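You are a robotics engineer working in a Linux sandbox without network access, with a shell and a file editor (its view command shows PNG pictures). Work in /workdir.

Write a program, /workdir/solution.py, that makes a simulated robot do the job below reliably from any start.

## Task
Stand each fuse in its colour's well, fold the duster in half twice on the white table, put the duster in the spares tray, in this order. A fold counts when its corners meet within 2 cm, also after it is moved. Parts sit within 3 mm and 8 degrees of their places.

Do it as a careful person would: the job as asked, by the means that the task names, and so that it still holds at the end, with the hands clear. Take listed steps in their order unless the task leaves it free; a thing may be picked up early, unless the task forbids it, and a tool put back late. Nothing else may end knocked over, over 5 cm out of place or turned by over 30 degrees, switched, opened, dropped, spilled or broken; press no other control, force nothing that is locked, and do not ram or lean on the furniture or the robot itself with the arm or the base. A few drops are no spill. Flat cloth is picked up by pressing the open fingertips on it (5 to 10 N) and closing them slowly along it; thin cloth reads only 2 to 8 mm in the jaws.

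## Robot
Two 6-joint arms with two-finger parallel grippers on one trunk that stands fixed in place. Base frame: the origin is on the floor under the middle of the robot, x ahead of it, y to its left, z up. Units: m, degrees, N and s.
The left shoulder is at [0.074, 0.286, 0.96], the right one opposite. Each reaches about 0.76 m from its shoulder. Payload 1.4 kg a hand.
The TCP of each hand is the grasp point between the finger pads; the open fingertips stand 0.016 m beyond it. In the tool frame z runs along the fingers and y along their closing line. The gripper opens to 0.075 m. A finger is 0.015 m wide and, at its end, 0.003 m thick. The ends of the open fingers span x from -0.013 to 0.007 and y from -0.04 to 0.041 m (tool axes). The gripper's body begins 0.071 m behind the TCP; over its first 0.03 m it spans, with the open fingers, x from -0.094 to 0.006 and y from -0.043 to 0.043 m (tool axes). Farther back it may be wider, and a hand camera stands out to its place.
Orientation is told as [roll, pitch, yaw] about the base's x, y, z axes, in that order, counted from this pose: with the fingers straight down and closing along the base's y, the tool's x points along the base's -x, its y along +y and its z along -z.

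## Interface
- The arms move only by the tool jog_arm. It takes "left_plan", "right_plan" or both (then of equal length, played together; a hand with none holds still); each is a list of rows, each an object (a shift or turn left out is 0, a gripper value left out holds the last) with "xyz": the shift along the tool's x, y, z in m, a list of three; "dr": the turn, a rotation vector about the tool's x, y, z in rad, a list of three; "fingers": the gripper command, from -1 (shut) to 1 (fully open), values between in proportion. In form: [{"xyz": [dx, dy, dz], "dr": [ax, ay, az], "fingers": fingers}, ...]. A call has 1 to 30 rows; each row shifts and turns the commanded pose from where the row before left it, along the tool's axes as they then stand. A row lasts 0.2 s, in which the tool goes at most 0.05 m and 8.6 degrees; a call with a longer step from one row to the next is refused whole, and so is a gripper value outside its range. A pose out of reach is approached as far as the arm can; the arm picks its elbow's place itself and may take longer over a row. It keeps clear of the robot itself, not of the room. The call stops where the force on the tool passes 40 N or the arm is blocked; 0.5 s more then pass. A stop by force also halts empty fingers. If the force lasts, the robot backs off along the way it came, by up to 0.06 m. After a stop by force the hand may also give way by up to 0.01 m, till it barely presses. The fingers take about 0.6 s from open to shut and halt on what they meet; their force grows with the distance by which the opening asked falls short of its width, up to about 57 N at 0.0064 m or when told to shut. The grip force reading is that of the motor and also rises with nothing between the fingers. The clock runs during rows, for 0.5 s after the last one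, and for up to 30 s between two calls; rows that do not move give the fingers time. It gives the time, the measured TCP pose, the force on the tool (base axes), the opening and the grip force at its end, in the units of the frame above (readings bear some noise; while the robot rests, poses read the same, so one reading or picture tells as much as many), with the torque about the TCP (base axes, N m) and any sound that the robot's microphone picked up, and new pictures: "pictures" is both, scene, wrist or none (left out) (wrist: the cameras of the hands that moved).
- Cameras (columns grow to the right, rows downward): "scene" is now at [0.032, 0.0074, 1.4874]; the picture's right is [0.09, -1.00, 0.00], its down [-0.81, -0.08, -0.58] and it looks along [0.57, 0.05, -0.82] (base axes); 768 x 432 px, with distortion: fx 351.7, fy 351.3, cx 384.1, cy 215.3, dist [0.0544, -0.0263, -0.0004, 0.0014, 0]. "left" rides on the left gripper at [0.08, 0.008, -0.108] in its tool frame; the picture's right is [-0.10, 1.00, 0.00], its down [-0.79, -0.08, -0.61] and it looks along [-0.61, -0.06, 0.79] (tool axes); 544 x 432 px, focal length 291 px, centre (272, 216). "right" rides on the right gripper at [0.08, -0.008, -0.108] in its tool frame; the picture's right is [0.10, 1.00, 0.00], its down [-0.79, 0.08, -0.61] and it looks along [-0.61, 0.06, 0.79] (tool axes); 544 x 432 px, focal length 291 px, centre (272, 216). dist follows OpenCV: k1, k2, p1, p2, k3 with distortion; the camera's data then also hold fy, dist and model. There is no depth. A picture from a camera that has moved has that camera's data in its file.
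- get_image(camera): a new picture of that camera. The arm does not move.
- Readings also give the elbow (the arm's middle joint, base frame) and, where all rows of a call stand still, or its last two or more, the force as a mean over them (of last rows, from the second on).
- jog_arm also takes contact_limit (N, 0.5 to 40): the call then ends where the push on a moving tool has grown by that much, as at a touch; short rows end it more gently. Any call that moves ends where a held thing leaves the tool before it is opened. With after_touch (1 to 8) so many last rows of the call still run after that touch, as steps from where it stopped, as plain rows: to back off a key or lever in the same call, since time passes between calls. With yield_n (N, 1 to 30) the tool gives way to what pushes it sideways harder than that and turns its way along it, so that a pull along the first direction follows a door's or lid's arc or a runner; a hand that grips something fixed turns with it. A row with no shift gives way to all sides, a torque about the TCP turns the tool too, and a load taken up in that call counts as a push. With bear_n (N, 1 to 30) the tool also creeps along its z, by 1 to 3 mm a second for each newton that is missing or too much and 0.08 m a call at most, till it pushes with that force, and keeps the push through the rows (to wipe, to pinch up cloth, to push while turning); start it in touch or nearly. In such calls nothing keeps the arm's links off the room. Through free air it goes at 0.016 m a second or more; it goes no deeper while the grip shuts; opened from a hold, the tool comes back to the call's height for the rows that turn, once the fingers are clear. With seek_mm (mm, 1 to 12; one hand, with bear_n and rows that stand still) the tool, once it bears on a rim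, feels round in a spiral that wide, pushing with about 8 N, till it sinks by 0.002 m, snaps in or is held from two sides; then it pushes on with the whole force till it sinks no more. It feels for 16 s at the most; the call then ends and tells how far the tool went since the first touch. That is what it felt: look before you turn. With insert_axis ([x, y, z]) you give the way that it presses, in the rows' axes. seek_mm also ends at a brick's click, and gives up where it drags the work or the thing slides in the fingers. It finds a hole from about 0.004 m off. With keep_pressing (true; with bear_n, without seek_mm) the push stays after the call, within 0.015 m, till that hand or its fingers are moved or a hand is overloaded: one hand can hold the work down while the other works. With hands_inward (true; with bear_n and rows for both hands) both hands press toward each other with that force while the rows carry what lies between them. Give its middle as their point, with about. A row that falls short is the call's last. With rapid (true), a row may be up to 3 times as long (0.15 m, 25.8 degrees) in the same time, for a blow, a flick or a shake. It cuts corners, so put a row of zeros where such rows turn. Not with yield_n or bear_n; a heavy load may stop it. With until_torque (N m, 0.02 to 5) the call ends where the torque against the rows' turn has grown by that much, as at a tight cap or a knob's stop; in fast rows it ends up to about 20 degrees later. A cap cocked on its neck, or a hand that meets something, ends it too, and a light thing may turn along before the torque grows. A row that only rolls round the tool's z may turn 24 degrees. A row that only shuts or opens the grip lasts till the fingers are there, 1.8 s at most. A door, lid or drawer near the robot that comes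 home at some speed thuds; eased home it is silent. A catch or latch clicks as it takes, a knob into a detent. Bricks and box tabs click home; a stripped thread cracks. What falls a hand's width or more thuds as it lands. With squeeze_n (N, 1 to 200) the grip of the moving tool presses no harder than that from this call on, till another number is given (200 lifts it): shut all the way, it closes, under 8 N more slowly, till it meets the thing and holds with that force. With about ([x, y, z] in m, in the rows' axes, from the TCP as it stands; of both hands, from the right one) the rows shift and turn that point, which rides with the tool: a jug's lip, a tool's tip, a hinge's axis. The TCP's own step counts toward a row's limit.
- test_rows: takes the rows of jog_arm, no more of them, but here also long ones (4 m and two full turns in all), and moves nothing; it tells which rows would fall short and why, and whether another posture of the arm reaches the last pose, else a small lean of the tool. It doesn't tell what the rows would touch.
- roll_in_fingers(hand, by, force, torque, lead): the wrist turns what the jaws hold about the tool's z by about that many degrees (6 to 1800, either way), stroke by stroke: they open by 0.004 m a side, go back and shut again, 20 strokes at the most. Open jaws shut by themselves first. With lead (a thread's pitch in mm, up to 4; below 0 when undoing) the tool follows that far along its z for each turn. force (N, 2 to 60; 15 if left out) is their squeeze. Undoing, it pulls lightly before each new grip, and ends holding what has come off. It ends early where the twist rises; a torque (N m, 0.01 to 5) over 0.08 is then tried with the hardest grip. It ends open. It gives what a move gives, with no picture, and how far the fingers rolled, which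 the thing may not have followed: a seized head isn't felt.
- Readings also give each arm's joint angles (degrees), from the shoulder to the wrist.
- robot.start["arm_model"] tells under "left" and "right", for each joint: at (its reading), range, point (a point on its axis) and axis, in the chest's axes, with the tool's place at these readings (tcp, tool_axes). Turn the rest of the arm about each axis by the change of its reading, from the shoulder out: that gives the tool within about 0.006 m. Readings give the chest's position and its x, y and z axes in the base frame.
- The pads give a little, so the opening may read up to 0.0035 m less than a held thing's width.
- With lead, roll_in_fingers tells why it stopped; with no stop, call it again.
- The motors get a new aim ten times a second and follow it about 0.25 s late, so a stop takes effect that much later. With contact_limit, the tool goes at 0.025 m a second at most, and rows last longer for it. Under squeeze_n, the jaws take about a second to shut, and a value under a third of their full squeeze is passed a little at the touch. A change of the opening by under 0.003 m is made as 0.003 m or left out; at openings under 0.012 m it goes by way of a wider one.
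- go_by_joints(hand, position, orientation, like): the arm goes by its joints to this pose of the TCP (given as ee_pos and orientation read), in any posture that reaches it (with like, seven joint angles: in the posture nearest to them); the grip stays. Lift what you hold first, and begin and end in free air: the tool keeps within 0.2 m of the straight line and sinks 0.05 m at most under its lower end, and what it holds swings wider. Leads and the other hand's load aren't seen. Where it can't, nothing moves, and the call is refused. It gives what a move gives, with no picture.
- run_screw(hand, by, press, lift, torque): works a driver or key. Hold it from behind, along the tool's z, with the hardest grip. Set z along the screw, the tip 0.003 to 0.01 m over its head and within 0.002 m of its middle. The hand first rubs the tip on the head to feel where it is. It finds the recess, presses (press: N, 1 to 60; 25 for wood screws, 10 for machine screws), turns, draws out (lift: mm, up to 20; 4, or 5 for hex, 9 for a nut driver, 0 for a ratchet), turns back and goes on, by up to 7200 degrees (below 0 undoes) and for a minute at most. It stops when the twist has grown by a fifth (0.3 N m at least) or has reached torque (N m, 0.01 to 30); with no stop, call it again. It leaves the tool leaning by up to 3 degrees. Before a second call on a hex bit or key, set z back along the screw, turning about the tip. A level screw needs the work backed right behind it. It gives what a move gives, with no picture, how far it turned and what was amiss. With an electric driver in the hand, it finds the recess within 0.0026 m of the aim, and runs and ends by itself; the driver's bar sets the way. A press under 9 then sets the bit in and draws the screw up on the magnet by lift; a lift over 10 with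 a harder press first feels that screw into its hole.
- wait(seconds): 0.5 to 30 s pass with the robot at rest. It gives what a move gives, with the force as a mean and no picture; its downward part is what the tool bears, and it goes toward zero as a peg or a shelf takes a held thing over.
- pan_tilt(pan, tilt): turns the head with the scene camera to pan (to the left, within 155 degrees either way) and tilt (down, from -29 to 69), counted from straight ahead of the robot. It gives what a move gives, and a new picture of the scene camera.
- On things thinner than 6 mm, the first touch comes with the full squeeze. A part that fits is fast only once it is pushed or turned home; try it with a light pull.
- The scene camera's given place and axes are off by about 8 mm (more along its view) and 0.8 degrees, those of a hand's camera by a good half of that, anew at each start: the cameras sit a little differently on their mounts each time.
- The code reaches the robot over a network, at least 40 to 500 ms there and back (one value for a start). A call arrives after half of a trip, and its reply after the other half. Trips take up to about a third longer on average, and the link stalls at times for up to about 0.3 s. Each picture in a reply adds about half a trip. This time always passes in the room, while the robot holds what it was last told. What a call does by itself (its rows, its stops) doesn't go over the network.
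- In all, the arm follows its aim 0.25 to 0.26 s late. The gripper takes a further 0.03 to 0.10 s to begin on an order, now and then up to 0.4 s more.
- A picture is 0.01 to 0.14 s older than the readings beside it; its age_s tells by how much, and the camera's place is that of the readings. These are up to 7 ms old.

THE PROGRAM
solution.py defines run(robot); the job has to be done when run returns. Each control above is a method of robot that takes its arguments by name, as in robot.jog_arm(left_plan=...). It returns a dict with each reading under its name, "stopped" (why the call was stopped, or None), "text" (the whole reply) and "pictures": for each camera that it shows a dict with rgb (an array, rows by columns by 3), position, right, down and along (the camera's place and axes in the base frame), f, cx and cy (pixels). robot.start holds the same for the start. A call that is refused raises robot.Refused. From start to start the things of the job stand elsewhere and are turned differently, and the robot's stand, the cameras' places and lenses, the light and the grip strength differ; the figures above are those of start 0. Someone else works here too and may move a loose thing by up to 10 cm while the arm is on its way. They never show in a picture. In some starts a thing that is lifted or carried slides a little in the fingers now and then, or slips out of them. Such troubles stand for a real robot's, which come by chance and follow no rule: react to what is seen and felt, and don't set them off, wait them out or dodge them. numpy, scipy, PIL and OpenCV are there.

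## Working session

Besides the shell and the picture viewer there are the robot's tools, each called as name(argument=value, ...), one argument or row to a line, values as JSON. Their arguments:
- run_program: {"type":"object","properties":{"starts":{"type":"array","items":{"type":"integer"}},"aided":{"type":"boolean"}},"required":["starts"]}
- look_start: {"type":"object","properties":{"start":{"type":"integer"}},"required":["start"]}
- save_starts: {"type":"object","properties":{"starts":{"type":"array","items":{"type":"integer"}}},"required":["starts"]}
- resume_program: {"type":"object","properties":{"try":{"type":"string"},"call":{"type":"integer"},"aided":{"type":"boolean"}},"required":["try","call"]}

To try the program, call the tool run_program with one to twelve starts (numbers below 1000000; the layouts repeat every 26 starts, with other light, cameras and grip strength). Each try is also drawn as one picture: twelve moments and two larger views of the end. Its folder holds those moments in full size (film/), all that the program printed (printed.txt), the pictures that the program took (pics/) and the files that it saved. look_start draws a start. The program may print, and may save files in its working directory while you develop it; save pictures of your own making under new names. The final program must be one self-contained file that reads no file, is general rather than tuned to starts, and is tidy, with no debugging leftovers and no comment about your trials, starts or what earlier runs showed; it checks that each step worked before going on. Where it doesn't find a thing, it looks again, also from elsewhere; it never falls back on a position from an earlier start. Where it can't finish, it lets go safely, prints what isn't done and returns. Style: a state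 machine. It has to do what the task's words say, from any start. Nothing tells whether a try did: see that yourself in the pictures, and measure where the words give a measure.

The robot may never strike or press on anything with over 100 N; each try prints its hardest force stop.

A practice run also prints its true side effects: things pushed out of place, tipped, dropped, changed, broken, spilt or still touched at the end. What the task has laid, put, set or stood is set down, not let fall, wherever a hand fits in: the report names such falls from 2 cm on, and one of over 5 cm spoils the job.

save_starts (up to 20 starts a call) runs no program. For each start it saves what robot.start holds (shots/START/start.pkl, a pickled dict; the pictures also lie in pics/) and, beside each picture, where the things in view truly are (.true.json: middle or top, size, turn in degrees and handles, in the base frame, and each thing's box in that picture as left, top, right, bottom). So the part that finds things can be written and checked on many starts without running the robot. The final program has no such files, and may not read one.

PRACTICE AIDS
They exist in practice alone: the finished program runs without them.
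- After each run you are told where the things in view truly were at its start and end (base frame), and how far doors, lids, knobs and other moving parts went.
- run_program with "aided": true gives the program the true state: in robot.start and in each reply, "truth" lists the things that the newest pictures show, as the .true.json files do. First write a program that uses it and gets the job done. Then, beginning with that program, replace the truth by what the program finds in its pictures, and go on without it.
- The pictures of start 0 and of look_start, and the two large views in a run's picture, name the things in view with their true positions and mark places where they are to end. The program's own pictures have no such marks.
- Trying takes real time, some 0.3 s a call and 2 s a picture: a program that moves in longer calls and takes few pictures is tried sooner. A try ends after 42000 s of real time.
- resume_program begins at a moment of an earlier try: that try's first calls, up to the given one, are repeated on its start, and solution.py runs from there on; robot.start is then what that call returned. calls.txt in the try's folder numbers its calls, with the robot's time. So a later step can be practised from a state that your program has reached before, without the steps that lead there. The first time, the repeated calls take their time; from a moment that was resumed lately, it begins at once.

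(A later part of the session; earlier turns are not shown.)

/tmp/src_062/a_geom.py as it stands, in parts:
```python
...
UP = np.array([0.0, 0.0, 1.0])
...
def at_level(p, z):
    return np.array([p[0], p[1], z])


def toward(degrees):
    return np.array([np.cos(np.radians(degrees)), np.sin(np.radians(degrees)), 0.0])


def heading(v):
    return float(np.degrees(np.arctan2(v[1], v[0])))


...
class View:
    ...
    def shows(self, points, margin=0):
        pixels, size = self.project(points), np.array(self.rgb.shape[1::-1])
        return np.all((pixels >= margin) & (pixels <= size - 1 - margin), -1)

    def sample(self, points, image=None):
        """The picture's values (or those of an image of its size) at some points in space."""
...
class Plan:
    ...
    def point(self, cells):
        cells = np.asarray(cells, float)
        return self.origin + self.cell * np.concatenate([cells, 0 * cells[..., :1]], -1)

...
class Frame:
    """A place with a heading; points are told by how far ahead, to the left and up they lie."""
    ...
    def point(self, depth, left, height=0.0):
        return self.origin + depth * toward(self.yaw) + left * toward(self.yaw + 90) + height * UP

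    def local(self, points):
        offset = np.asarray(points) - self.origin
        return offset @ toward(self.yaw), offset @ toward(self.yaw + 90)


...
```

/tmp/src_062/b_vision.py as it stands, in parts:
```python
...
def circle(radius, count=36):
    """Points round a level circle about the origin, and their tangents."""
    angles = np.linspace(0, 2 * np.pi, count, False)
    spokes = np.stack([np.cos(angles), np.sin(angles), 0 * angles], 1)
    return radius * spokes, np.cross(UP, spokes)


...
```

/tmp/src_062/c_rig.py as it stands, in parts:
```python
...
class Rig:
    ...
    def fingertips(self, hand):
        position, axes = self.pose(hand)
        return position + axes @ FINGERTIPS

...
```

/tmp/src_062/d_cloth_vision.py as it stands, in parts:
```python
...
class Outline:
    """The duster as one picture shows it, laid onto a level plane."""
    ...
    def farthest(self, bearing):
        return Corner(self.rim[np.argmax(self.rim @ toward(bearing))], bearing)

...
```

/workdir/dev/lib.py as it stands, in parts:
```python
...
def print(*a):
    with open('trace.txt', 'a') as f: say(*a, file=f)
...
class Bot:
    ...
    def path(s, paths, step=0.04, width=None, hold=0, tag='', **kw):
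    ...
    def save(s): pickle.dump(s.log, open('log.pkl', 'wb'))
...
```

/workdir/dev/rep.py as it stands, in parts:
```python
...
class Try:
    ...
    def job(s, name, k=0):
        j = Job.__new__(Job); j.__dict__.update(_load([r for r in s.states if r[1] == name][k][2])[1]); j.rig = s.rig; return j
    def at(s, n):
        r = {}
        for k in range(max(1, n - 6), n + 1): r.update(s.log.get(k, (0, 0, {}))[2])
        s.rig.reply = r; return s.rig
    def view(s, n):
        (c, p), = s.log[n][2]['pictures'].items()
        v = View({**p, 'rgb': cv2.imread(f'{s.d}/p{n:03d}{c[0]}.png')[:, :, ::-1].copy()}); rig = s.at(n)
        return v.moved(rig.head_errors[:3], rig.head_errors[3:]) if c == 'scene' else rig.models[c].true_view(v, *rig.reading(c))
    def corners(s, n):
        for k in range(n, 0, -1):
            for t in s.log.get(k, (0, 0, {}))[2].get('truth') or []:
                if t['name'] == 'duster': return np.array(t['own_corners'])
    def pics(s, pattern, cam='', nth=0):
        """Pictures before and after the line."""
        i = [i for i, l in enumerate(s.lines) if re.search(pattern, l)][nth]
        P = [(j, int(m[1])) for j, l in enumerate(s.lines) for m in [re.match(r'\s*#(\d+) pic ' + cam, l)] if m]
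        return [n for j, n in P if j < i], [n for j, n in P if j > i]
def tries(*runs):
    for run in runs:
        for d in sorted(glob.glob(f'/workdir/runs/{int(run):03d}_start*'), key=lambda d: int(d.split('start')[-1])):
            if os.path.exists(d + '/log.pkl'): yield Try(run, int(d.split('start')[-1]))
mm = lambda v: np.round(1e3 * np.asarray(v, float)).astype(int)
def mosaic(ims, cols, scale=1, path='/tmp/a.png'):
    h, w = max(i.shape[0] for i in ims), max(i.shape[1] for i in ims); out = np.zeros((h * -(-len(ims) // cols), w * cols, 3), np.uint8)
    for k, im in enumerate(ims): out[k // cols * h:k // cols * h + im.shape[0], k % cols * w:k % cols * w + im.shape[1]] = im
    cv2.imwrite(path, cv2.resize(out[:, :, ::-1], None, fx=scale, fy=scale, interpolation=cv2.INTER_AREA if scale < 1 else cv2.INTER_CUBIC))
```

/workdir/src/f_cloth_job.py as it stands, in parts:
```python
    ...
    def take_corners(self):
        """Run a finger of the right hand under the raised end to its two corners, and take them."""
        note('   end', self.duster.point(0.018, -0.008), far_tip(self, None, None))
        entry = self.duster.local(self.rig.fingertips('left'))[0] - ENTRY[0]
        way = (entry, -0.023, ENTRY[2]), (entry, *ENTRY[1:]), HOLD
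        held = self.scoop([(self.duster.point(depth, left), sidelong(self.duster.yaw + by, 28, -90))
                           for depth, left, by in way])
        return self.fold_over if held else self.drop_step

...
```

View /tmp/a.png

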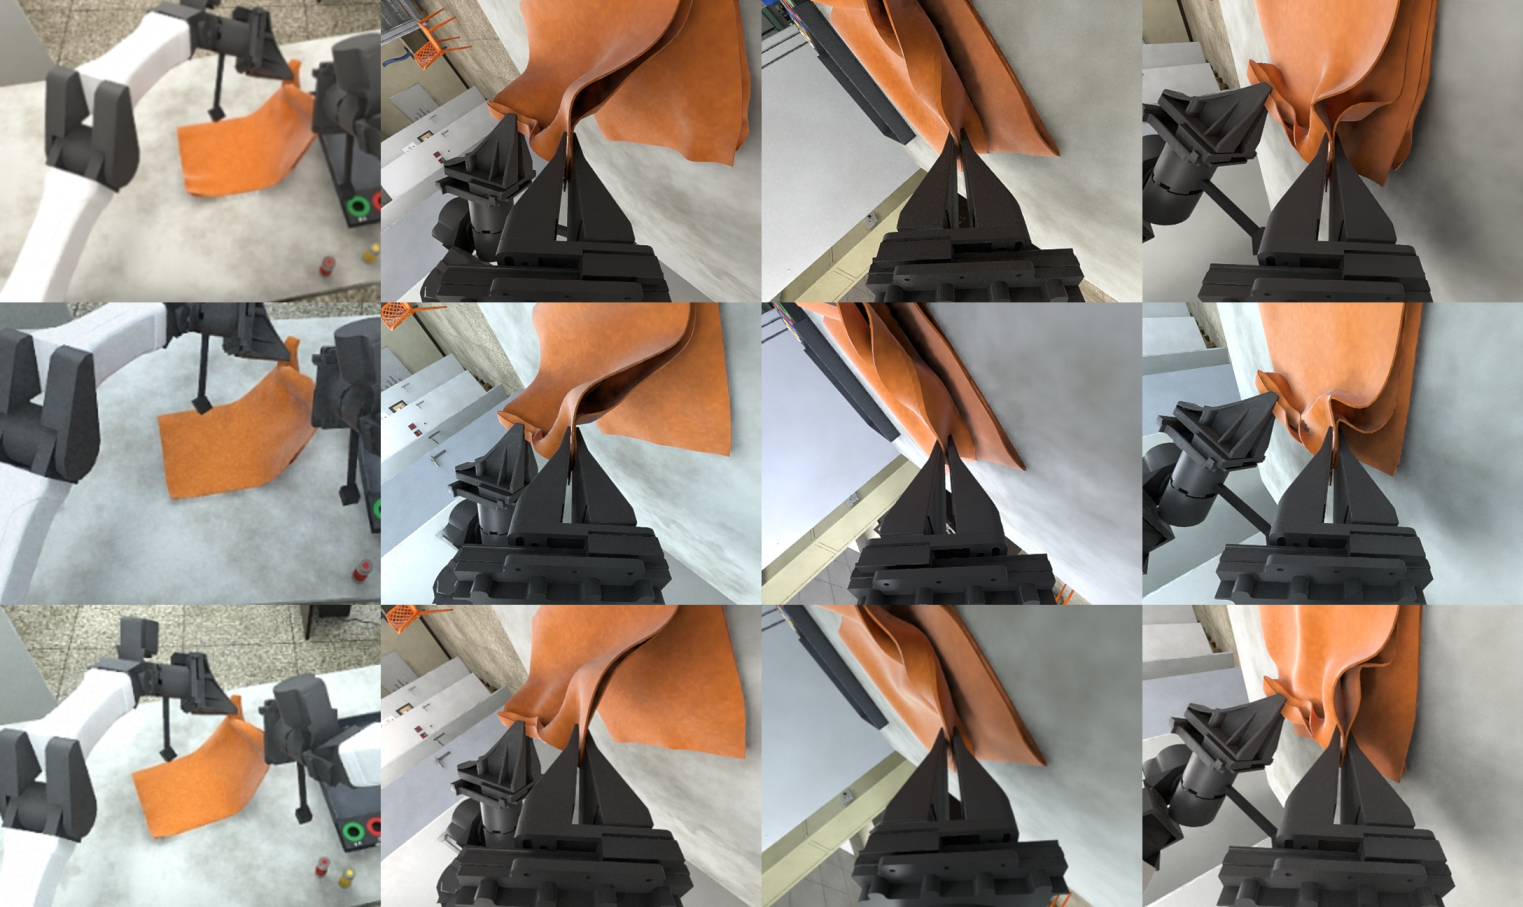

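```bash
cd /workdir && cat > dev/f4.py <<'E'
exec(open('/workdir/dev/rep.py').read())
M=np.array([toward(15),toward(105),UP])
rows=[]
for T in tries(*sys.argv[1:]):
    if 'landed' not in T.trace: continue
    try:
        n0=int([r for r in T.states if r[1]=='fold_over'][0][0])
        grip=M@(T.corners(n0)[2]-T.at(n0).fingertips('right'))
        ns=T.pics('fold_over','scene')[1][0]
        nl=T.pics('landed','right')[0][-1]
        ne=T.pics('landed','scene')[1][0]
        c=T.corners(nl); rig=T.at(nl)
        tip=M@(rig.fingertips('right')-c[3]); ltip=M@(rig.fingertips('left')-c[3])
        e=T.corners(ne); fin=M@(e[2]-e[3])
        seg=T.trace[T.trace.index('fold_over'):T.trace.index('landed')]
        looks=''.join(m[0][0].upper() if m[1]!='N' else m[0][0] for m in re.findall(r'corner (\w+) (.)',seg))
        print(T.run,T.start,'grip',mm(grip[:2]),'tip',mm(tip),'ltip',mm(ltip),'slid',mm(M@(c[3]-T.corners(ns)[3]))[:2],mm(M@(e[3]-c[3]))[:2],'pred',mm([tip[0]+grip[0],tip[1]-grip[1]]),'fin',mm(fin[:2]),looks)
        rows.append(np.r_[grip[:2],tip[:2],ltip[:2],fin[:2]]*1e3)
    except Exception as ex: print(T.start,repr(ex))
R=np.array(rows); np.save('/tmp/f4.npy',R)
E
python dev/f4.py 53 62; python -c "import mujoco; print(mujoco.__version__)"
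```

```text
53 339 grip [-30 -17] tip [ 28 -30  20] ltip [131 -50  19] slid [ 0 -1] [-1  0] pred [ -2 -13] fin [-15   1] lRL
53 341 grip [-33 -20] tip [ 47 -23  17] ltip [149 -38  12] slid [-1 -8] [-9 -9] pred [14 -3] fin [5 2] lRll
53 342 grip [-42 -18] tip [ 43 -21  22] ltip [136 -41  14] slid [1 0] [-21  23] pred [ 1 -2] fin [-13   0] lRll
53 343 grip [-15 -38] tip [20 -6 14] ltip [127 -10  24] slid [ -3 -12] [0 0] pred [ 5 32] fin [-10  30] lrLR
53 344 grip [-23 -31] tip [  2 -28  14] ltip [107 -31  18] slid [1 2] [-4  1] pred [-21   3] fin [-31 -15] lRL
53 346 grip [-29 -19] tip [ 40 -16  23] ltip [139 -18  16] slid [ 0 -5] [-10   6] pred [11  3] fin [-4  6] lRL
53 347 grip [-17 -30] tip [31 -5 11] ltip [132 -22   4] slid [-3 -8] [-7 -3] pred [14 24] fin [-3 24] lRL
53 349 grip [-38  -5] tip [ 38 -26  21] ltip [126 -56  13] slid [ 1 -1] [-19  31] pred [  0 -21] fin [-19 -29] lRL
53 350 grip [-12 -64] tip [20 -4 23] ltip [114 -37  18] slid [-2 -4] [-13   5] pred [ 8 59] fin [-8 36] lRL
53 352 grip [-15 -34] tip [26  4 20] ltip [128  -6  16] slid [-2 -9] [-3  1] pred [11 37] fin [-5 11] lRL
53 356 grip [-20 -33] tip [27 -5 29] ltip [133 -10  19] slid [-2 -7] [-2  0] pred [ 7 28] fin [-4 12] lRL
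53 357 grip [-37 -26] tip [51 -7 19] ltip [153 -19  23] slid [ -3 -11] [-4 -4] pred [14 20] fin [ 4 23] lRL
62 365 grip [-19 -35] tip [35 -4 18] ltip [142  -6  20] slid [ -8 -13] [-3 -1] pred [17 31] fin [4 8] lrLR
62 367 grip [-21 -32] tip [ 39 -20  22] ltip [140 -36  21] slid [-1 -8] [-1  0] pred [17 12] fin [ 2 26] lRL
62 368 grip [-25 -30] tip [ 36 -28  24] ltip [139 -39  19] slid [ 0 -1] [-5 -9] pred [11  2] fin [-2  8] lRL
62 369 grip [-19 -30] tip [38 -8 24] ltip [138 -28  15] slid [-2 -7] [-6 -9] pred [19 22] fin [10 19] lRll
62 370 grip [-26 -32] tip [ 36 -15  21] ltip [136 -20  12] slid [ -2 -13] [-7 -1] pred [10 17] fin [ 3 -7] lRll
62 372 grip [-28 -22] tip [ 46 -15  17] ltip [149 -32  13] slid [-1 -2] [-8  8] pred [18  7] fin [ 9 13] lRll
62 373 grip [-8 -6] tip [ 27 -22   5] ltip [135 -24  11] slid [ -1 -16] [-6  3] pred [ 19 -16] fin [ 8 28] lRll
62 375 grip [ -1 -29] tip [ -3 -27  17] ltip [104 -48  16] slid [ 0 -1] [-7  3] pred [-4  2] fin [-19  -1] lRL
62 376 grip [-14 -32] tip [28 -2 24] ltip [131 -31  20] slid [-5 -5] [-11  -6] pred [14 30] fin [ 4 21] lRL
62 378 grip [-14 -36] tip [ 26 -14  19] ltip [130 -28  12] slid [-2 -5] [-5 -3] pred [12 22] fin [-6  6] lRL
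62 382 grip [-18 -36] tip [38 -2 14] ltip [147 -13   9] slid [ -3 -14] [-11  -4] pred [20 34] fin [ 9 31] lrlrlR
62 383 grip [-30 -32] tip [ 44 -18  12] ltip [145 -31  12] slid [-1 -2] [-9  0] pred [14 14] fin [3 1] lRL
3.10.0
```

```bash
cd /workdir && cat > dev/f4.py <<'E'
exec(open('/workdir/dev/rep.py').read())
M=np.array([toward(15),toward(105),UP])
rows=[]
for T in tries(*sys.argv[1:]):
    if 'landed' not in T.trace: continue
    try:
        n0=int([r for r in T.states if r[1]=='fold_over'][0][0])
        grip=M@(T.corners(n0)[2]-T.at(n0).fingertips('right'))
        ns=T.pics('fold_over','scene')[1][0]
        nl=T.pics('landed','right')[0][-1]
        ne=T.pics('landed','scene')[1][0]
        c=T.corners(nl); rig=T.at(nl)
        land=M@(c[2]-rig.fingertips('right')); m=(land[1]-grip[1])/2; d=m-land[1]
        tip=M@(rig.fingertips('right')-c[3]); ltip=M@(rig.fingertips('left')-c[3])
        e=T.corners(ne); fin=M@(e[2]-e[3])
        seg=T.trace[T.trace.index('fold_over'):T.trace.index('landed')]
        st=np.array(re.search(r'stack \[(.*?)\]',seg)[1].split(),float)
        print(T.run,T.start,'inset',mm(m),'frame',mm(d),'tip',mm(tip[1]-d),'ltip',mm(ltip[1]-d),'stack err',mm((M@(st-T.corners(ns)[3]))[1]-d),'slid',mm(M@(c[3]-T.corners(ns)[3]))[1],mm(M@(e[3]-c[3]))[1],'landed',mm((M@(c[2]-c[3]))[1]),'fin',mm(fin[:2]), 'z',mm(land[2]+tip[2]))
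    except Exception as ex: print(T.start,repr(ex))
E
python dev/f4.py 53 62; sed -n 1,254p src/a_geom.py | grep -n "def \|^[A-Z_, ]* = " | cut -c1-170; grep -A7 "^def stance\|^def sidelong\|^def tool" src/a_geom.py
```

```text
53 339 inset 19 frame -2 tip -28 ltip -48 stack err -2 slid -1 0 landed -9 fin [-15   1] z 49
53 341 inset 17 frame 4 tip -27 ltip -42 stack err -11 slid -8 -9 landed -10 fin [5 2] z 41
53 342 inset 12 frame 7 tip -27 ltip -47 stack err -5 slid 0 23 landed -15 fin [-13   0] z 57
53 343 inset 17 frame 21 tip -26 ltip -31 stack err -4 slid -12 0 landed -9 fin [-10  30] z 47
53 344 inset 17 frame 14 tip -42 ltip -46 stack err -18 slid 2 1 landed -26 fin [-31 -15] z 48
53 346 inset 14 frame 5 tip -21 ltip -23 stack err 1 slid -5 6 landed -7 fin [-4  6] z 50
53 347 inset 20 frame 10 tip -15 ltip -32 stack err -1 slid -8 -3 landed 4 fin [-3 24] z 36
53 349 inset 5 frame 0 tip -26 ltip -56 stack err -2 slid -1 31 landed -21 fin [-19 -29] z 54
53 350 inset 43 frame 21 tip -25 ltip -58 stack err -9 slid -4 5 landed 17 fin [-8 36] z 58
53 352 inset 13 frame 21 tip -17 ltip -27 stack err -1 slid -9 1 landed -5 fin [-5 11] z 50
53 356 inset 20 frame 13 tip -19 ltip -23 stack err -4 slid -7 0 landed 1 fin [-4 12] z 50
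53 357 inset 15 frame 11 tip -18 ltip -31 stack err -8 slid -11 -4 landed -3 fin [ 4 23] z 48
62 365 inset 16 frame 19 tip -23 ltip -24 stack err -5 slid -13 -1 landed -7 fin [4 8] z 44
62 367 inset 26 frame 6 tip -27 ltip -43 stack err -3 slid -8 0 landed -1 fin [ 2 26] z 48
62 368 inset 26 frame 4 tip -32 ltip -43 stack err 3 slid -1 -9 landed -5 fin [-2  8] z 48
62 369 inset 18 frame 12 tip -19 ltip -40 stack err -7 slid -7 -9 landed -2 fin [10 19] z 43
62 370 inset 14 frame 18 tip -33 ltip -38 stack err -11 slid -13 -1 landed -19 fin [ 3 -7] z 46
62 372 inset 19 frame 3 tip -18 ltip -34 stack err 2 slid -2 8 landed 2 fin [ 9 13] z 48
62 373 inset 3 frame 2 tip -24 ltip -26 stack err 0 slid -16 3 landed -20 fin [ 8 28] z 25
62 375 inset 24 frame 5 tip -32 ltip -53 stack err -1 slid -1 3 landed -8 fin [-19  -1] z 44
62 376 inset 15 frame 17 tip -19 ltip -48 stack err -10 slid -5 -6 landed -4 fin [ 4 21] z 46
62 378 inset 24 frame 12 tip -26 ltip -40 stack err -4 slid -5 -3 landed -2 fin [-6  6] z 48
62 382 inset 24 frame 13 tip -15 ltip -25 stack err 1 slid -14 -4 landed 9 fin [ 9 31] z 38
62 383 inset 19 frame 13 tip -32 ltip -45 stack err -8 slid -2 0 landed -13 fin [3 1] z 43
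16:HANDS = ('left', 'right')
17:SIDE = {'left': 1, 'right': -1}
18:COLOURS = ('green', 'red', 'blue', 'yellow', 'white')
19:UP = np.array([0.0, 0.0, 1.0])
22:ARM_BASE = {'left': np.array([0.06, 0.3, 0.96]), 'right': np.array([0.06, -0.3, 0.96])}
23:SHOULDER_OFFSET, UPPER_ARM, FOREARM, WRIST_LINK = 0.02, 0.264, 0.2523, 0.0735
24:ELBOW_STRAIGHT = 13.76                        # the elbow's reading when the arm is straight
25:WRIST_IN_TOOL = np.array([-0.044, 0.0, -0.167])
26:CAMERA_IN_TOOL = np.array([0.08, 0.0, -0.108])
27:FINGERTIPS = np.array([0.002, 0.0, 0.016])
28:OPEN_APEXES = np.array([[0.0046, -0.0398, 0.0158], [0.0046, 0.0398, 0.0158]])  # as the camera sees
29:FULL_OPENING = 0.075
30:JOINT_STIFFNESS = np.array([80.0, 80, 80, 40, 10, 10])      # N m per rad
31:STAND_FRONT, STAND_TOP = 0.175, 0.92          # the plate that carries the arms
34:FUSE_LENGTH, FUSE_CAP, FUSE_BEVEL = 0.058, 0.014, 0.0003
35:FUSE_RADIUS, FUSE_BODY, FUSE_DOT = 0.011, 0.0108, 0.005     # radii of caps, body and coloured dot
36:RING_RADIUS, WELL_RADIUS, WELL_PITCH = 0.0211, 0.012, 0.051
37:WELL_TOP, WELL_FLOOR = 0.0222, 0.004          # over the table
38:TRAY_FRONT, TRAY_BACK, TRAY_HALF_WIDTH, TRAY_HEIGHT = -0.033, 0.287, 0.128, 0.03  # from the wells
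39:TRAY_BAY = 0.158                              # from the wells to the middle of the duster's bay
40:BAY_HALF, BAY_FLOOR = 0.123, 0.004
41:DUSTER_SIDE, LAYER, PRESSED_LAYER = 0.37, 0.002, 0.00075
50:def unit(v):
55:def flat(v):
59:def gap(a, b):
64:def at_level(p, z):
68:def toward(degrees):
72:def heading(v):
76:def wrapped(degrees, period=360):
80:def turn(vector):
84:def turn_between(start, end):
89:def axes_of(roll, pitch, yaw):
93:def tool(yaw, lean=0.0, bearing=None):
99:def stance(yaw, lean, tilt):
104:def sidelong(bearing, slope, roll):
110:def tips_at(point, axes):
115:def posture(hand, position, axes):
139:def reachable(hand, position, axes, elbow=38):
153:    def __init__(self, picture):
162:    def moved(self, shift, rotation, pivot=None):
169:    def distorted(self, n):
177:    def project(self, points):
182:    def rays(self, pixels):
188:    def on_level(self, pixels, z):
192:    def shows(self, points, margin=0):
196:    def sample(self, points, image=None):
208:    def __init__(self, middle, half, cell):
213:    def point(self, cells):
217:    def cells(self, points):
224:    def __init__(self, origin, yaw):
227:    def point(self, depth, left, height=0.0):
230:    def local(self, points):
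238:    def __init__(self, origin, yaw, order):
242:    def point(self, depth, left, height=0.0):
245:    def well(self, colour):
248:    def clearance(self, points):
def tool(yaw, lean=0.0, bearing=None):
    """Tool axes, fingers down and turned by yaw, then leaned to point toward the bearing."""
    bearing = yaw if bearing is None else bearing
    return turn(-np.radians(lean) * toward(bearing + 90)) @ axes_of(0, 0, yaw)


def stance(yaw, lean, tilt):
    """Tool axes that are leaned to point ahead, with the wrist then tilted over to the left."""
    return turn(-np.radians(tilt) * toward(yaw)) @ tool(yaw, lean)


def sidelong(bearing, slope, roll):
    """Tool axes that point along a bearing, down a slope. Rolled by 90, they close upright."""
    axes = tool(bearing, 90 - slope)
    return turn(-np.radians(roll) * axes[:, 2]) @ axes


def tips_at(point, axes):
    """The pose that has the fingertips at a point."""
```

```bash
cd /workdir && cat > /tmp/q.py <<'E'
exec(open('/workdir/dev/rep.py').read())
ims=[]
def plan(v,origin,yaw,z):
    d,l=np.meshgrid(np.arange(0.22,-0.04,-0.001),np.arange(0.04,-0.2,-0.001),indexing='ij')
    P=at_level(origin,z)+d[...,None]*toward(yaw)+l[...,None]*toward(yaw+90)
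    im=(v.sample(P)*v.shows(P)[...,None]).astype(np.uint8).copy()
    im[220,::3]=(0,0,255); im[::3,40]=(0,0,255)
    return im
for T in tries(62):
    if T.start in (373,375): continue
    j=T.job('fold_over')
    for cam in ('scene','right','left'):
        n=T.pics('fold_over',cam)[1][0]
        ims.append(plan(T.view(n),T.corners(n)[3],15,(j.felt[cam] if cam!='scene' else j.tray.table)+0.003))
mosaic(ims,6,1)
E
python /tmp/q.py
```

```text
(no output)
```

View /tmp/a.png

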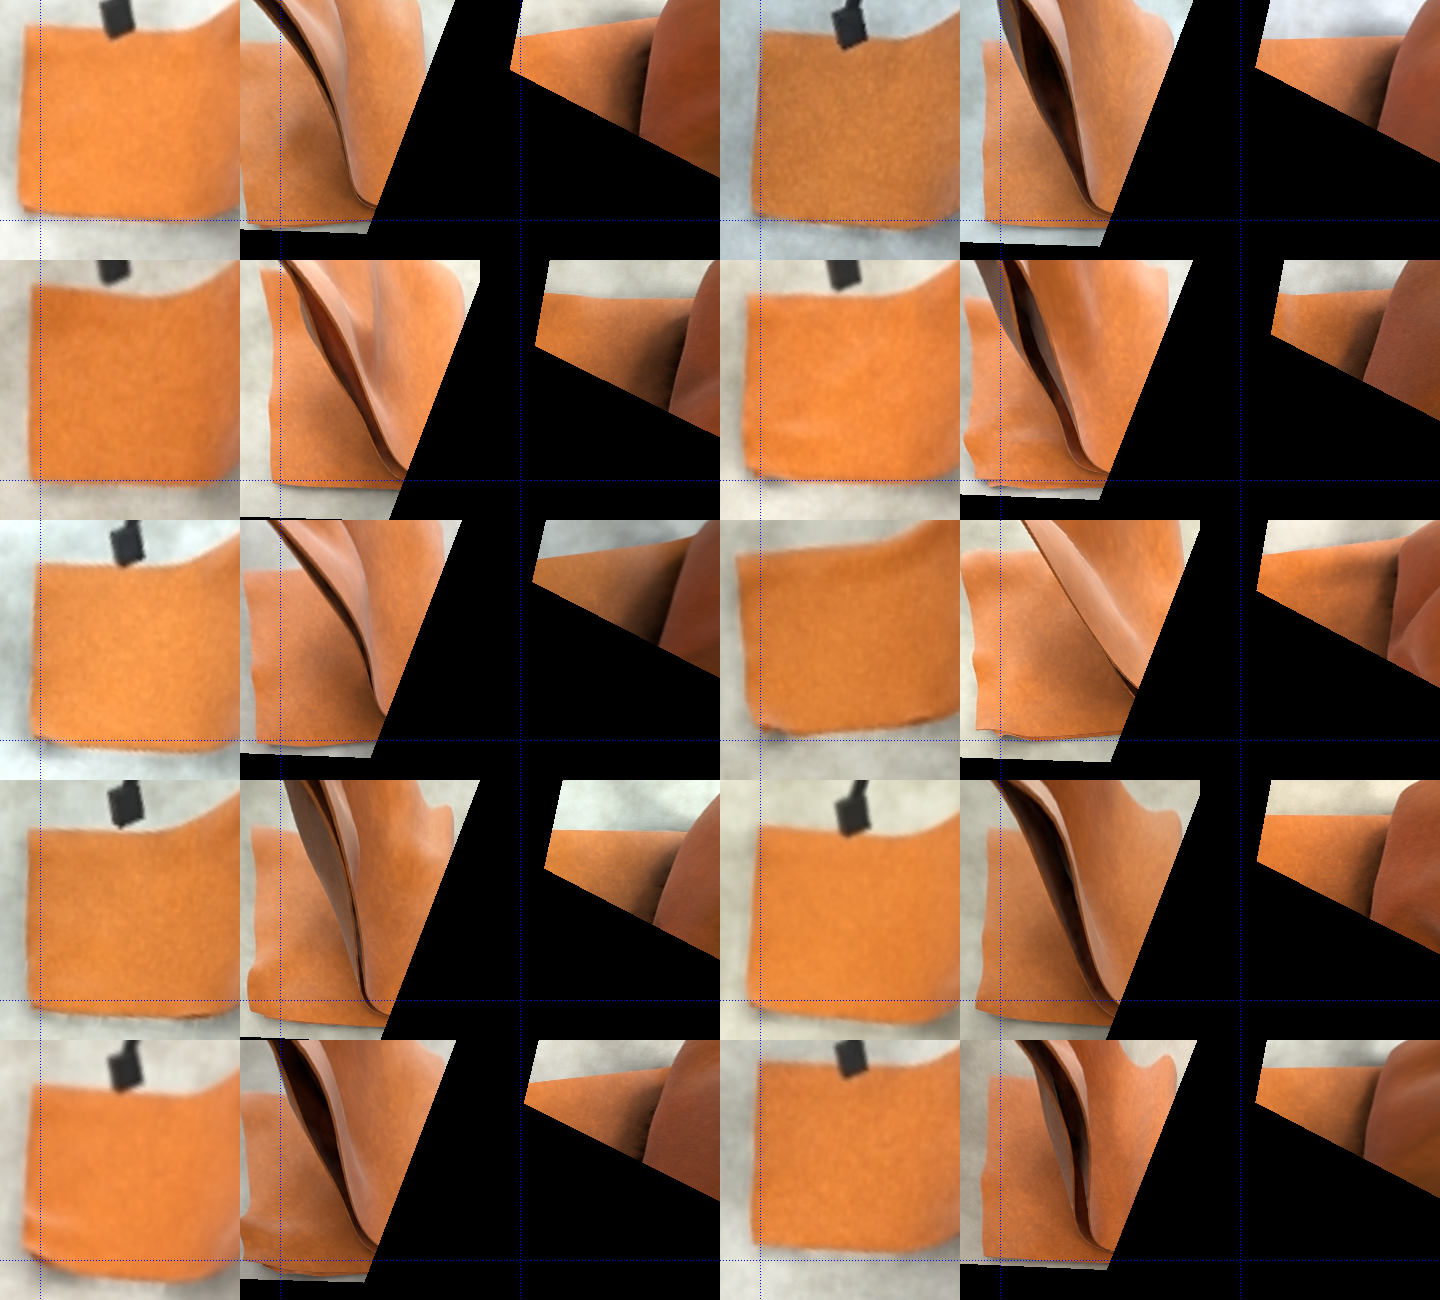

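```bash
cd /workdir && cat > /tmp/q.py <<'E'
exec(open('/workdir/dev/rep.py').read())
M=np.array([toward(15),toward(105),UP])
for st in (382,370,383):
    T=Try(62,st); j=T.job('fold_over'); o=at_level(j.place.origin,0.74)
    n0=int([r for r in T.states if r[1]=='fold_over'][0][0])
    print(st,'felt',mm(j.felt['left']-.74),mm(j.felt['right']-.74),'table',mm(j.tray.table-.74))
    for n in range(n0-21,n0+8):
        if T.log[n][0]!='jog_arm' and n>n0-21: continue
        if n0-19<n<n0-2: continue
        r=T.at(n); c=T.corners(n)
        print(' ',n,'R',mm(M@(r.fingertips('right')-o)),'L',mm(M@(r.fingertips('left')-o)),'c2',mm(M@(c[2]-o)),'c3',mm(M@(c[3]-o)), 'age',bool(T.log[n][2].get('truth')))
E
python /tmp/q.py
```

```text
382 felt -6 2 table 1
  96 R [ -6 -24  72] L [157  15  57] c2 [11 -8  1] c3 [ 31 353   8] age True
  98 R [ -5 -24  72] L [154  19   7] c2 [11 -8  1] c3 [ 31 353   8] age True
  115 R [46 29 19] L [156  46   7] c2 [28 -8 30] c3 [ 36 346   9] age True
  118 R [  49 -192  157] L [ 153 -183  134] c2 [  26 -200  190] c3 [40 46  9] age True
  120 R [ 90 -97 140] L [ 198 -102  131] c2 [ 72 -97 175] c3 [38 32  9] age True
  121 R [ 91 -29  95] L [197 -38  91] c2 [ 73 -22 126] c3 [38 32  9] age True
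  124 R [90 -5 66] L [197 -11  65] c2 [73  1 96] c3 [38 32  9] age True
370 felt -5 0 table 3
  98 R [ -5 -25  75] L [156  18  14] c2 [  8 -13   1] c3 [ 25 356   1] age True
  99 R [ -5 -25  75] L [157  19  10] c2 [  8 -13   1] c3 [ 25 356   1] age True
  100 R [ -5 -25  75] L [158  18  14] c2 [  8 -13   1] c3 [ 25 356   1] age True
  117 R [48 26 13] L [157  49   9] c2 [22 -6 31] c3 [ 25 351   1] age True
  120 R [  50 -195  156] L [ 156 -179  142] c2 [  19 -205  184] c3 [35 49  1] age True
  122 R [  80 -104  141] L [ 185 -108  141] c2 [  53 -112  170] c3 [32 36  1] age True
  123 R [ 80 -38  97] L [186 -43 100] c2 [ 54 -45 125] c3 [32 36  1] age True
  126 R [ 80 -12  67] L [185 -17  65] c2 [ 55 -19  95] c3 [32 36  1] age True
383 felt -5 -7 table -6
  96 R [ -5 -22  68] L [167  16   4] c2 [  1 -12   1] c3 [  4 357   1] age True
  97 R [ -5 -22  68] L [169  17   5] c2 [  1 -12   1] c3 [  4 357   1] age True
  98 R [ -5 -22  68] L [168  17   4] c2 [  1 -12   1] c3 [  4 357   1] age True
  115 R [52 24  9] L [168  47   4] c2 [23 -8 28] c3 [  5 350   1] age True
  118 R [  58 -196  152] L [ 161 -181  130] c2 [  18 -207  186] c3 [16 56  1] age True
  120 R [ 76 -97 132] L [180 -99 127] c2 [  43 -101  169] c3 [15 54  1] age True
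  121 R [ 77 -32  87] L [180 -33  88] c2 [ 47 -30 121] c3 [15 54  1] age True
  124 R [76 -8 57] L [178  -7  52] c2 [48 -7 92] c3 [15 54  1] age True
```

```bash
cd /workdir && cat > /tmp/q.py <<'E'
exec(open('/workdir/dev/rep.py').read())
M=np.array([toward(15),toward(105),UP])
def off(o,F,half=0.02,reach=0.035):
    d,l=F.local(o.edge); v=d[(np.abs(l)<half)&(np.abs(d)<reach)]
    return F.point(np.median(v),0) if len(v)>3 else None
R=[]
for T in tries(53,62):
    if 'landed' not in T.trace: continue
    j=T.job('fold_over'); n=T.pics('fold_over','scene')[1][0]
    o=Outline(T.view(n),j.place.point(0.1,0,0.003),0.25); s=Frame(o.farthest(150).tip,15)
    a,b=(off(o,Frame(s.point(d,0),105)) for d in (0.045,0.15))
    y1=heading(b-a)
    c,d=(off(o,Frame(s.point(0,l),15)) for l in (-0.03,-0.11)); y2=heading(c-d)-90
    e,f=(off(o,Frame(s.point(0.185,l),15)) for l in (-0.025,-0.11)); y3=heading(e-f)-90
    F=Frame(a,y1); F=Frame(F.point(F.local((c+d)/2)[0],0),y1)
    r0=F.local(T.at(n).fingertips('right')); l0=F.local(T.at(n).fingertips('left'))
    nl=T.pics('landed','right')[0][-1]; ne=T.pics('landed','scene')[1][0]
    r1=F.local(T.at(nl).fingertips('right')); l1=F.local(T.at(nl).fingertips('left'))
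    E=T.corners(ne); fin=M@(E[2]+E[1]-E[3]-E[0])/2
    print(T.start,'yaw',np.round([y1-15,y2-15,y3-15],1),'R0',mm(r0),'L0',mm(l0),'R1',mm(r1),'L1',mm(l1),'fin',mm(fin[:2]))
    if T.start not in (373,349,350): R.append(1e3*np.r_[r0[0],r1,l1,fin[:2]])
R=np.array(R)
for name,y,cols in (('depth',5,[0,1]),('depth',5,[1]),('lat',6,[2]),('lat',6,[4]),('lat',6,[2,4]),('lat',6,[0,1,2,4])):
    A=np.c_[R[:,cols],np.ones(len(R))]; k=np.linalg.lstsq(A,R[:,y],rcond=None)[0]; print(name,cols,k.round(2),(R[:,y]-A@k).std().round(1),R[:,y].std().round(1))
E
python /tmp/q.py
```

```text
339 yaw [-6.4 -3.3 -3.6] R0 [  39 -257] L0 [ 140 -226] R1 [ 37 -31] L1 [141 -39] fin [-12  -1]
341 yaw [-1.4 -1.3  0. ] R0 [  17 -246] L0 [ 123 -229] R1 [ 37 -32] L1 [140 -44] fin [ 3 -1]
342 yaw [-0.1 -1.7  0.6] R0 [  43 -265] L0 [ 122 -246] R1 [ 41 -29] L1 [134 -49] fin [-12   0]
343 yaw [-5.  -3.2 -9.2] R0 [  28 -264] L0 [ 128 -246] R1 [ 16 -41] L1 [123 -36] fin [-8 25]
344 yaw [1.3 4.1 2.6] R0 [  39 -257] L0 [ 147 -246] R1 [ 30 -35] L1 [134 -40] fin [-18  -8]
346 yaw [-0.1  0.1  0.9] R0 [  28 -257] L0 [ 131 -238] R1 [ 36 -32] L1 [135 -34] fin [-1  1]
347 yaw [-1.4 -1.2 -0.8] R0 [  28 -256] L0 [ 134 -245] R1 [ 30 -28] L1 [131 -42] fin [-4 20]
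349 yaw [ -5.4  -7.2 -12. ] R0 [  51 -269] L0 [ 131 -250] R1 [ 47 -31] L1 [137 -52] fin [-16 -32]
350 yaw [-2.7 -2.  -7.3] R0 [  56 -232] L0 [ 155 -240] R1 [ 35 -22] L1 [131 -51] fin [-7 36]
352 yaw [-3.9 -5.  -8.5] R0 [  35 -271] L0 [ 139 -252] R1 [ 32 -33] L1 [135 -36] fin [-2  7]
356 yaw [-2.  -2.1 -1.7] R0 [  35 -259] L0 [ 146 -239] R1 [ 35 -25] L1 [141 -26] fin [ 8 10]
357 yaw [-4.5 -3.8 -7.9] R0 [  35 -266] L0 [ 136 -244] R1 [ 29 -32] L1 [131 -37] fin [ 5 19]
365 yaw [-3.  -3.6 -3.6] R0 [  28 -267] L0 [ 137 -256] R1 [ 22 -41] L1 [129 -37] fin [5 4]
367 yaw [-4.4 -4.8 -4.9] R0 [  32 -253] L0 [ 139 -242] R1 [ 36 -37] L1 [139 -45] fin [ 3 24]
368 yaw [-0.7 -1.8 -6.8] R0 [  26 -249] L0 [ 137 -239] R1 [ 39 -42] L1 [143 -51] fin [ 2 10]
369 yaw [-2.3 -3.  -1. ] R0 [  33 -270] L0 [ 141 -243] R1 [ 35 -33] L1 [136 -49] fin [10  3]
370 yaw [-2.1 -4.2 -1.8] R0 [  29 -253] L0 [ 134 -234] R1 [ 40 -37] L1 [139 -38] fin [ 6 -8]
372 yaw [4.2 1.6 5.1] R0 [  25 -266] L0 [ 143 -250] R1 [ 40 -31] L1 [142 -55] fin [9 6]
373 yaw [-5.6 -7.7 -9.8] R0 [   3 -276] L0 [ 117 -248] R1 [ 29 -48] L1 [137 -40] fin [103 -19]
375 yaw [-1.8 -2.2 -3.5] R0 [  37 -250] L0 [ 156 -248] R1 [ 38 -35] L1 [145 -53] fin [-13  -4]
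376 yaw [-0.4 -2.8 -1.5] R0 [  23 -254] L0 [ 129 -242] R1 [ 37 -19] L1 [139 -47] fin [ 5 19]
378 yaw [-4.2 -6.2 -5.8] R0 [  36 -255] L0 [ 146 -238] R1 [ 38 -32] L1 [142 -38] fin [-2  4]
382 yaw [-3.9 -8.1 -5. ] R0 [  35 -257] L0 [ 139 -242] R1 [ 47 -34] L1 [157 -37] fin [10 27]
383 yaw [-2.7 -3.5 -5.9] R0 [  40 -262] L0 [ 142 -241] R1 [ 29 -30] L1 [131 -38] fin [ 9 -5]
depth [0, 1] [-0.54  0.27  8.04] 7.3 8.2
depth [1] [ 0.24 -8.27] 8.0 8.2
lat [2] [0.06 9.19] 10.8 10.8
lat [4] [ 0.17 14.54] 10.7 10.8
lat [2, 4] [ 0.05  0.17 16.  ] 10.7 10.8
lat [0, 1, 2, 4] [-0.44 -0.14  0.13  0.2  39.  ] 10.3 10.8
```

```bash
mkdir -p /workdir/dev && cd /workdir && cat > dev/chain.py <<'E'
"""My own 2-D model of the strip (20 links) for trying fold paths."""
import mujoco, numpy as np, cv2
L=0.0185
class Chain:
    def __init__(s,Lg=0.027,yld=50,mut=0.5,muc=0.6,inset=0.028):
        m=0.001; k=m*9.81/L*Lg**3/L; s.yld=np.radians(yld); s.inset=inset
        body=''
        for i in range(20):
            j='<joint type="slide" axis="1 0 0"/><joint type="slide" axis="0 0 1"/><joint axis="0 -1 0"/>' if i==0 else f'<joint axis="0 -1 0" stiffness="{k}" damping="{k*0.02}"/>'
            body+=f'<body name="b{i}" pos="{L if i else 0} 0 {0 if i else 0.002}">{j}<geom type="capsule" fromto="0 0 0 {L} 0 0" size="0.002" mass="{m}" friction="{muc}"/>'+(f'<site name="g" pos="{2*L-inset} 0 0"/>' if i==18 else '')
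        xml=f'<mujoco><option timestep="0.001" integrator="implicitfast" cone="elliptic" impratio="10"/><default><geom solref="0.004 1"/></default><worldbody><geom type="plane" size="2 2 1" friction="{mut}" priority="1"/><body name="h" mocap="true" pos="{0.37-inset} 0 0.002"><site name="h"/></body><body mocap="true" pos="0 0 1"><geom type="box" size="0.008 0.02 0.01" friction="1.2" priority="2"/></body>{body}{"</body>"*20}</worldbody><equality><connect site1="g" site2="h" solref="0.01 1"/></equality></mujoco>'
        s.m=mujoco.MjModel.from_xml_string(xml); s.d=mujoco.MjData(s.m); mujoco.mj_forward(s.m,s.d); s.shots=[]
    def step(s,n=5):
        mujoco.mj_step(s.m,s.d,n); q=s.d.qpos[3:]; s.m.qpos_spring[3:]=np.clip(s.m.qpos_spring[3:],q-s.yld,q+s.yld)
    def go(s,x,z,v=0.07,who=0):
        a=s.d.mocap_pos[who].copy(); b=np.array([x,0,z]); n=int(np.linalg.norm(b-a)/v/0.005)+1
        for i in range(n): s.d.mocap_pos[who]=a+(b-a)*(i+1)/n; s.step()
        s.shots.append(s.pts())
    def pts(s):
        p=s.d.xpos[3:23][:,[0,2]]; return np.vstack([p,p[-1]+L*s.d.xmat[22].reshape(3,3)[[0,2],0]])
    def rest(s,n=100):
        for _ in range(n): s.step()
        s.shots.append(s.pts())
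    def free(s): s.d.eq_active[0]=0; s.rest(150)
    def off(s): p=s.pts(); return round(1e3*(p[0,0]-p[-1,0]))
def draw(chains,path='/tmp/a.png',k=1800):
    ims=[]
    for c in chains:
        im=np.full((int(.2*k),int(.32*k),3),255,np.uint8); x0=c.shots[-1][0,0]-0.03
        for i,p in enumerate(c.shots):
            q=np.c_[(p[:,0]-x0)*k,(0.195-p[:,1])*k].astype(np.int32); last=i==len(c.shots)-1
            cv2.polylines(im,[q],False,(0,0,255) if last else (160,160,160),1,cv2.LINE_AA); cv2.circle(im,tuple(map(int,q[10])),3,(255,0,0),-1)
        ims.append(im)
    cv2.imwrite(path,np.hstack(ims))
def flip(stages,d=0,H=0.155,**kw):
    c=Chain(**kw); g=0.37-c.inset
    for l,z in ((0.02,0.05),(0.145,0.085),(0.195,H-0.02),(0.225,H)): c.go(g+l,z)
    c.rest(30); cr=c.pts()[0,0]+0.185; c.x0=cr-0.185
    for a,r,w in stages: r=r+d*w; c.go(cr+r*np.cos(np.radians(a))/1e3,r*np.sin(np.radians(a))/1e3)
    c.free(); return c
NOW=((101,143,1),(134,132,1),(151,134,1),(166,145,1),(172,148,1))
E
cat > /tmp/q.py <<'E'
import sys,time; sys.path.insert(0,'/workdir/dev')
from chain import *
t=time.time()
D=range(-32,29,6); print(list(D))
for kw in (dict(),dict(Lg=0.022),dict(Lg=0.032),dict(yld=30),dict(yld=170)):
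    cs=[flip(NOW,d,**kw) for d in D]
    print(kw,[c.off() for c in cs],'h',[round(1e3*c.pts()[:,1].max()) for c in cs[3:8]])
    if not kw: draw(cs[4:9:2])
print(time.time()-t)
E
python /tmp/q.py
```

```text
[-32, -26, -20, -14, -8, -2, 4, 10, 16, 22, 28]
{} [-42, -40, -36, -23, -16, -10, -4, -1, 5, 15, 23] h [20, 20, 17, 13, 10]
{'Lg': 0.022} [-41, -39, -38, -23, -16, -9, -3, -1, 7, 16, 30] h [20, 20, 16, 11, 8]
{'Lg': 0.032} [-43, -40, -34, -24, -18, -11, -5, -1, 5, 13, 21] h [20, 21, 20, 17, 15]
{'yld': 30} [-42, -39, -39, -24, -17, -10, -5, -2, 0, 14, 23] h [20, 20, 17, 13, 10]
{'yld': 170} [-40, -34, -28, -21, -15, -9, -1, 11, 19, 27, 35] h [23, 24, 25, 25, 24]
26.638728141784668
```

View /tmp/a.png

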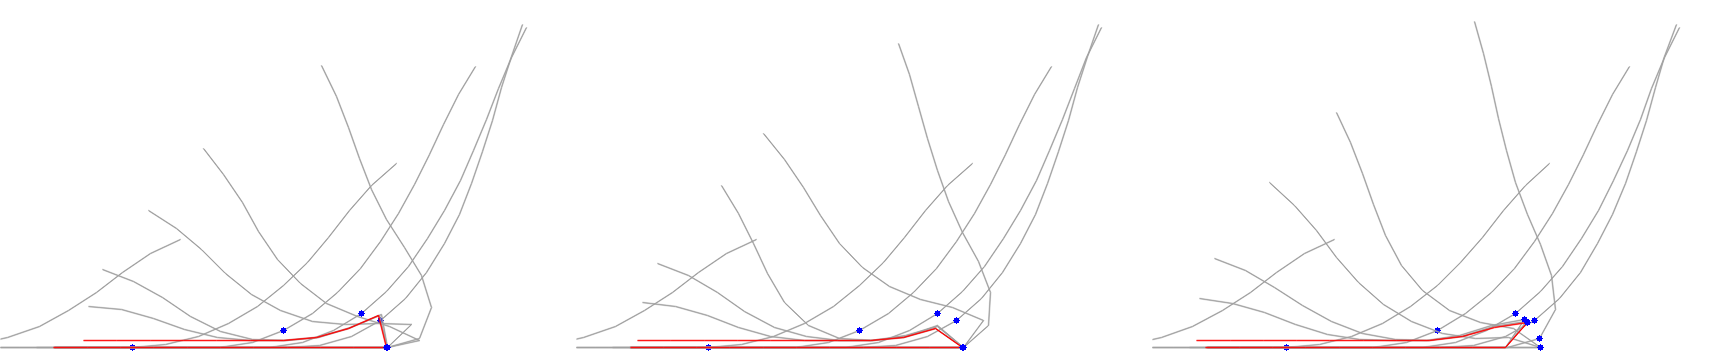

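```bash
cd /workdir && cat > /tmp/q.py <<'E'
import sys,time,copy; sys.path.insert(0,'/workdir/dev')
from chain import *
def clone(c):
    n=copy.copy(c); n.m=copy.copy(c.m); n.d=copy.copy(c.d); n.shots=[c.pts()]; return n
def press(c,way):
    c=clone(c); x=c.pts()[:,0].max(); c.d.mocap_pos[1]=[x+way[0][0]/1e3,0,0.05]
    for dx,z in way: c.go(x+dx/1e3,z/1e3+0.01,0.03,1)
    c.go(x+way[-1][0]/1e3,0.05,0.05,1); c.rest(); return c
for kw in (dict(),dict(muc=1.0,Lg=0.032)):
    cs=[flip(NOW,d,**kw) for d in (-14,-10,-6,-2,4,16,20,24,28,32)]
    print(kw,'\n',' '*40,[c.off() for c in cs])
    for way in ([(-8,25),(-8,7.5)],[(-14,25),(-14,7.5)],[(-20,25),(-20,7.5)],[(-12,25),(-12,12),(8,7.5),(40,7.5)],[(-12,25),(-12,7.5),(40,7.5)],[(-40,25),(-40,7.5),(40,7.5)]):
        r=[press(c,way) for c in cs]
        print(f'{str(way):42}',[c.off() for c in r],'h',[round(1e3*c.pts()[:,1].max()) for c in r[3:8]])
E
python /tmp/q.py
```

```text
{} 
                                          [-23, -19, -14, -10, -4, 5, 12, 17, 23, 30]
[(-8, 25), (-8, 7.5)]                      [-37, 4, -2, -2, -2, 0, 0, 37, 35, 35] h [10, 10, 9, 9, 9]
[(-14, 25), (-14, 7.5)]                    [-32, -30, -2, -2, -2, 0, 4, 7, 35, 35] h [10, 10, 9, 14, 18]
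[(-20, 25), (-20, 7.5)]                    [-29, -25, -23, -12, -2, 1, 7, 11, 15, 35] h [18, 10, 10, 17, 20]
[(-12, 25), (-12, 12), (8, 7.5), (40, 7.5)] [-37, -36, -3, -3, -2, 0, 0, 1, 34, 34] h [12, 10, 9, 8, 9]
[(-12, 25), (-12, 7.5), (40, 7.5)]         [-37, -36, -2, -2, -2, 0, 0, 1, 35, 35] h [10, 10, 8, 8, 8]
[(-40, 25), (-40, 7.5), (40, 7.5)]         [-36, -35, -35, -35, -19, 0, 1, 2, 2, 3] h [11, 20, 8, 7, 11]
{'muc': 1.0, 'Lg': 0.032} 
                                          [-23, -19, -15, -10, -4, 7, 12, 17, 21, 26]
[(-8, 25), (-8, 7.5)]                      [-36, -33, -2, -2, -2, 0, 1, 3, 34, 35] h [12, 12, 11, 11, 13]
[(-14, 25), (-14, 7.5)]                    [-32, -29, -20, -2, -2, 1, 3, 7, 9, 35] h [12, 12, 11, 13, 18]
[(-20, 25), (-20, 7.5)]                    [-29, -26, -22, -14, -2, 2, 6, 11, 14, 23] h [19, 12, 13, 16, 20]
[(-12, 25), (-12, 12), (8, 7.5), (40, 7.5)] [-37, -35, -2, -3, -2, 0, 0, 1, 35, 35] h [13, 13, 11, 11, 10]
[(-12, 25), (-12, 7.5), (40, 7.5)]         [-37, -35, -1, -2, -2, 0, 0, 1, 36, 35] h [12, 12, 11, 10, 9]
[(-40, 25), (-40, 7.5), (40, 7.5)]         [-35, -34, -34, -34, -3, 0, 2, 3, 3, 3] h [13, 14, 10, 11, 13]
```

```bash
cd /workdir && sed -n '/raise_end/,/fold_over/p' runs/062_start373/trace.txt | cut -c1-200; cat > /tmp/q.py <<'E'
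exec(open('/workdir/dev/rep.py').read())
ims=[]
for st in (373,383):
    T=Try(62,st)
    a=T.pics('raise_end','right')[1][:5]
    ims+=[T.view(n).rgb for n in a]
mosaic(ims,5,0.55)
E
python /tmp/q.py
```

```text
#90 t=173 raise_end
  #93 pic left
  corner left ([563.6 127.4 746.2], [5 1 0], 0, 0.9576)
  #94 pic right
  corner right ([385.8 78.9 738.9], [1 -1 0], 0, 0.617)
   arrive {left: [0.1888 0.4285 -3.0895]} ([-0.2 0.3 -0.2])
   pressed {left: ([-6.5 3.1 -3.6], 8.7)}
   pressed {left: ([-6.5 3.2 -3.8], 9)}
TRUTH [[298 424 16] [428 81 10] [427 75 1] [301 422 11]] top 33 | 0-3 [-2 3 5] 1-2 [3 6 9] 2-3 [32 -368 -10] spread 372
   closed {left: (5.9, 12, [-1 -9 -0])}
TRUTH [[298 424 16] [422 111 45] [437 81 1] [301 422 11]] top 52 | 0-3 [-2 3 5] 1-2 [-7 33 44] 2-3 [43 -365 -10] spread 370
#101 t=191 take_corners
  #102 pic right
TRUTH [[298 424 16] [423 110 45] [437 81 1] [301 422 11]] top 52 | 0-3 [-2 3 5] 1-2 [-6 32 44] 2-3 [43 -365 -10] spread 370
   end [0.4052 0.0758 0.7349] seen-true [-11 -4 -4]
   arrive {right: [0.5441 -0.4838 0.7052]} ([-0.4 -0.1 -0.2])
   pressed {right: ([0.2 -0.9 -0.5], 1.1)}
TRUTH [[298 424 16] [413 125 47] [442 86 1] [301 422 11]] top 54 | 0-3 [-2 3 5] 1-2 [-18 45 46] 2-3 [49 -361 -10] spread 368
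  #108 pic right
TRUTH [[298 424 16] [413 124 48] [442 86 1] [301 422 11]] top 54 | 0-3 [-2 3 5] 1-2 [-18 44 47] 2-3 [49 -361 -10] spread 368
   slid [5 -5 -0] seen-true [-9 -1 -4] true-tip [-39 -31 7]
TRUTH [[298 424 16] [409 177 6] [417 104 16] [301 422 11]] top 51 | 0-3 [-2 3 5] 1-2 [11 73 -10] 2-3 [30 -337 5] spread 341
  #110 pic right
   slid [5 -2 3] seen-true [4 2 -19] true-tip [-6 -6 19]
TRUTH [[298 424 16] [410 183 6] [413 108 19] [301 422 11]] top 50 | 0-3 [-2 3 5] 1-2 [17 73 -13] 2-3 [27 -332 8] spread 336
  #113 pic right
  #114 pic scene
   closed {right: (1.8, 0)}  rel tips [[8 68 -0] [-8 -6 13]]
#114 t=203 fold_over
```

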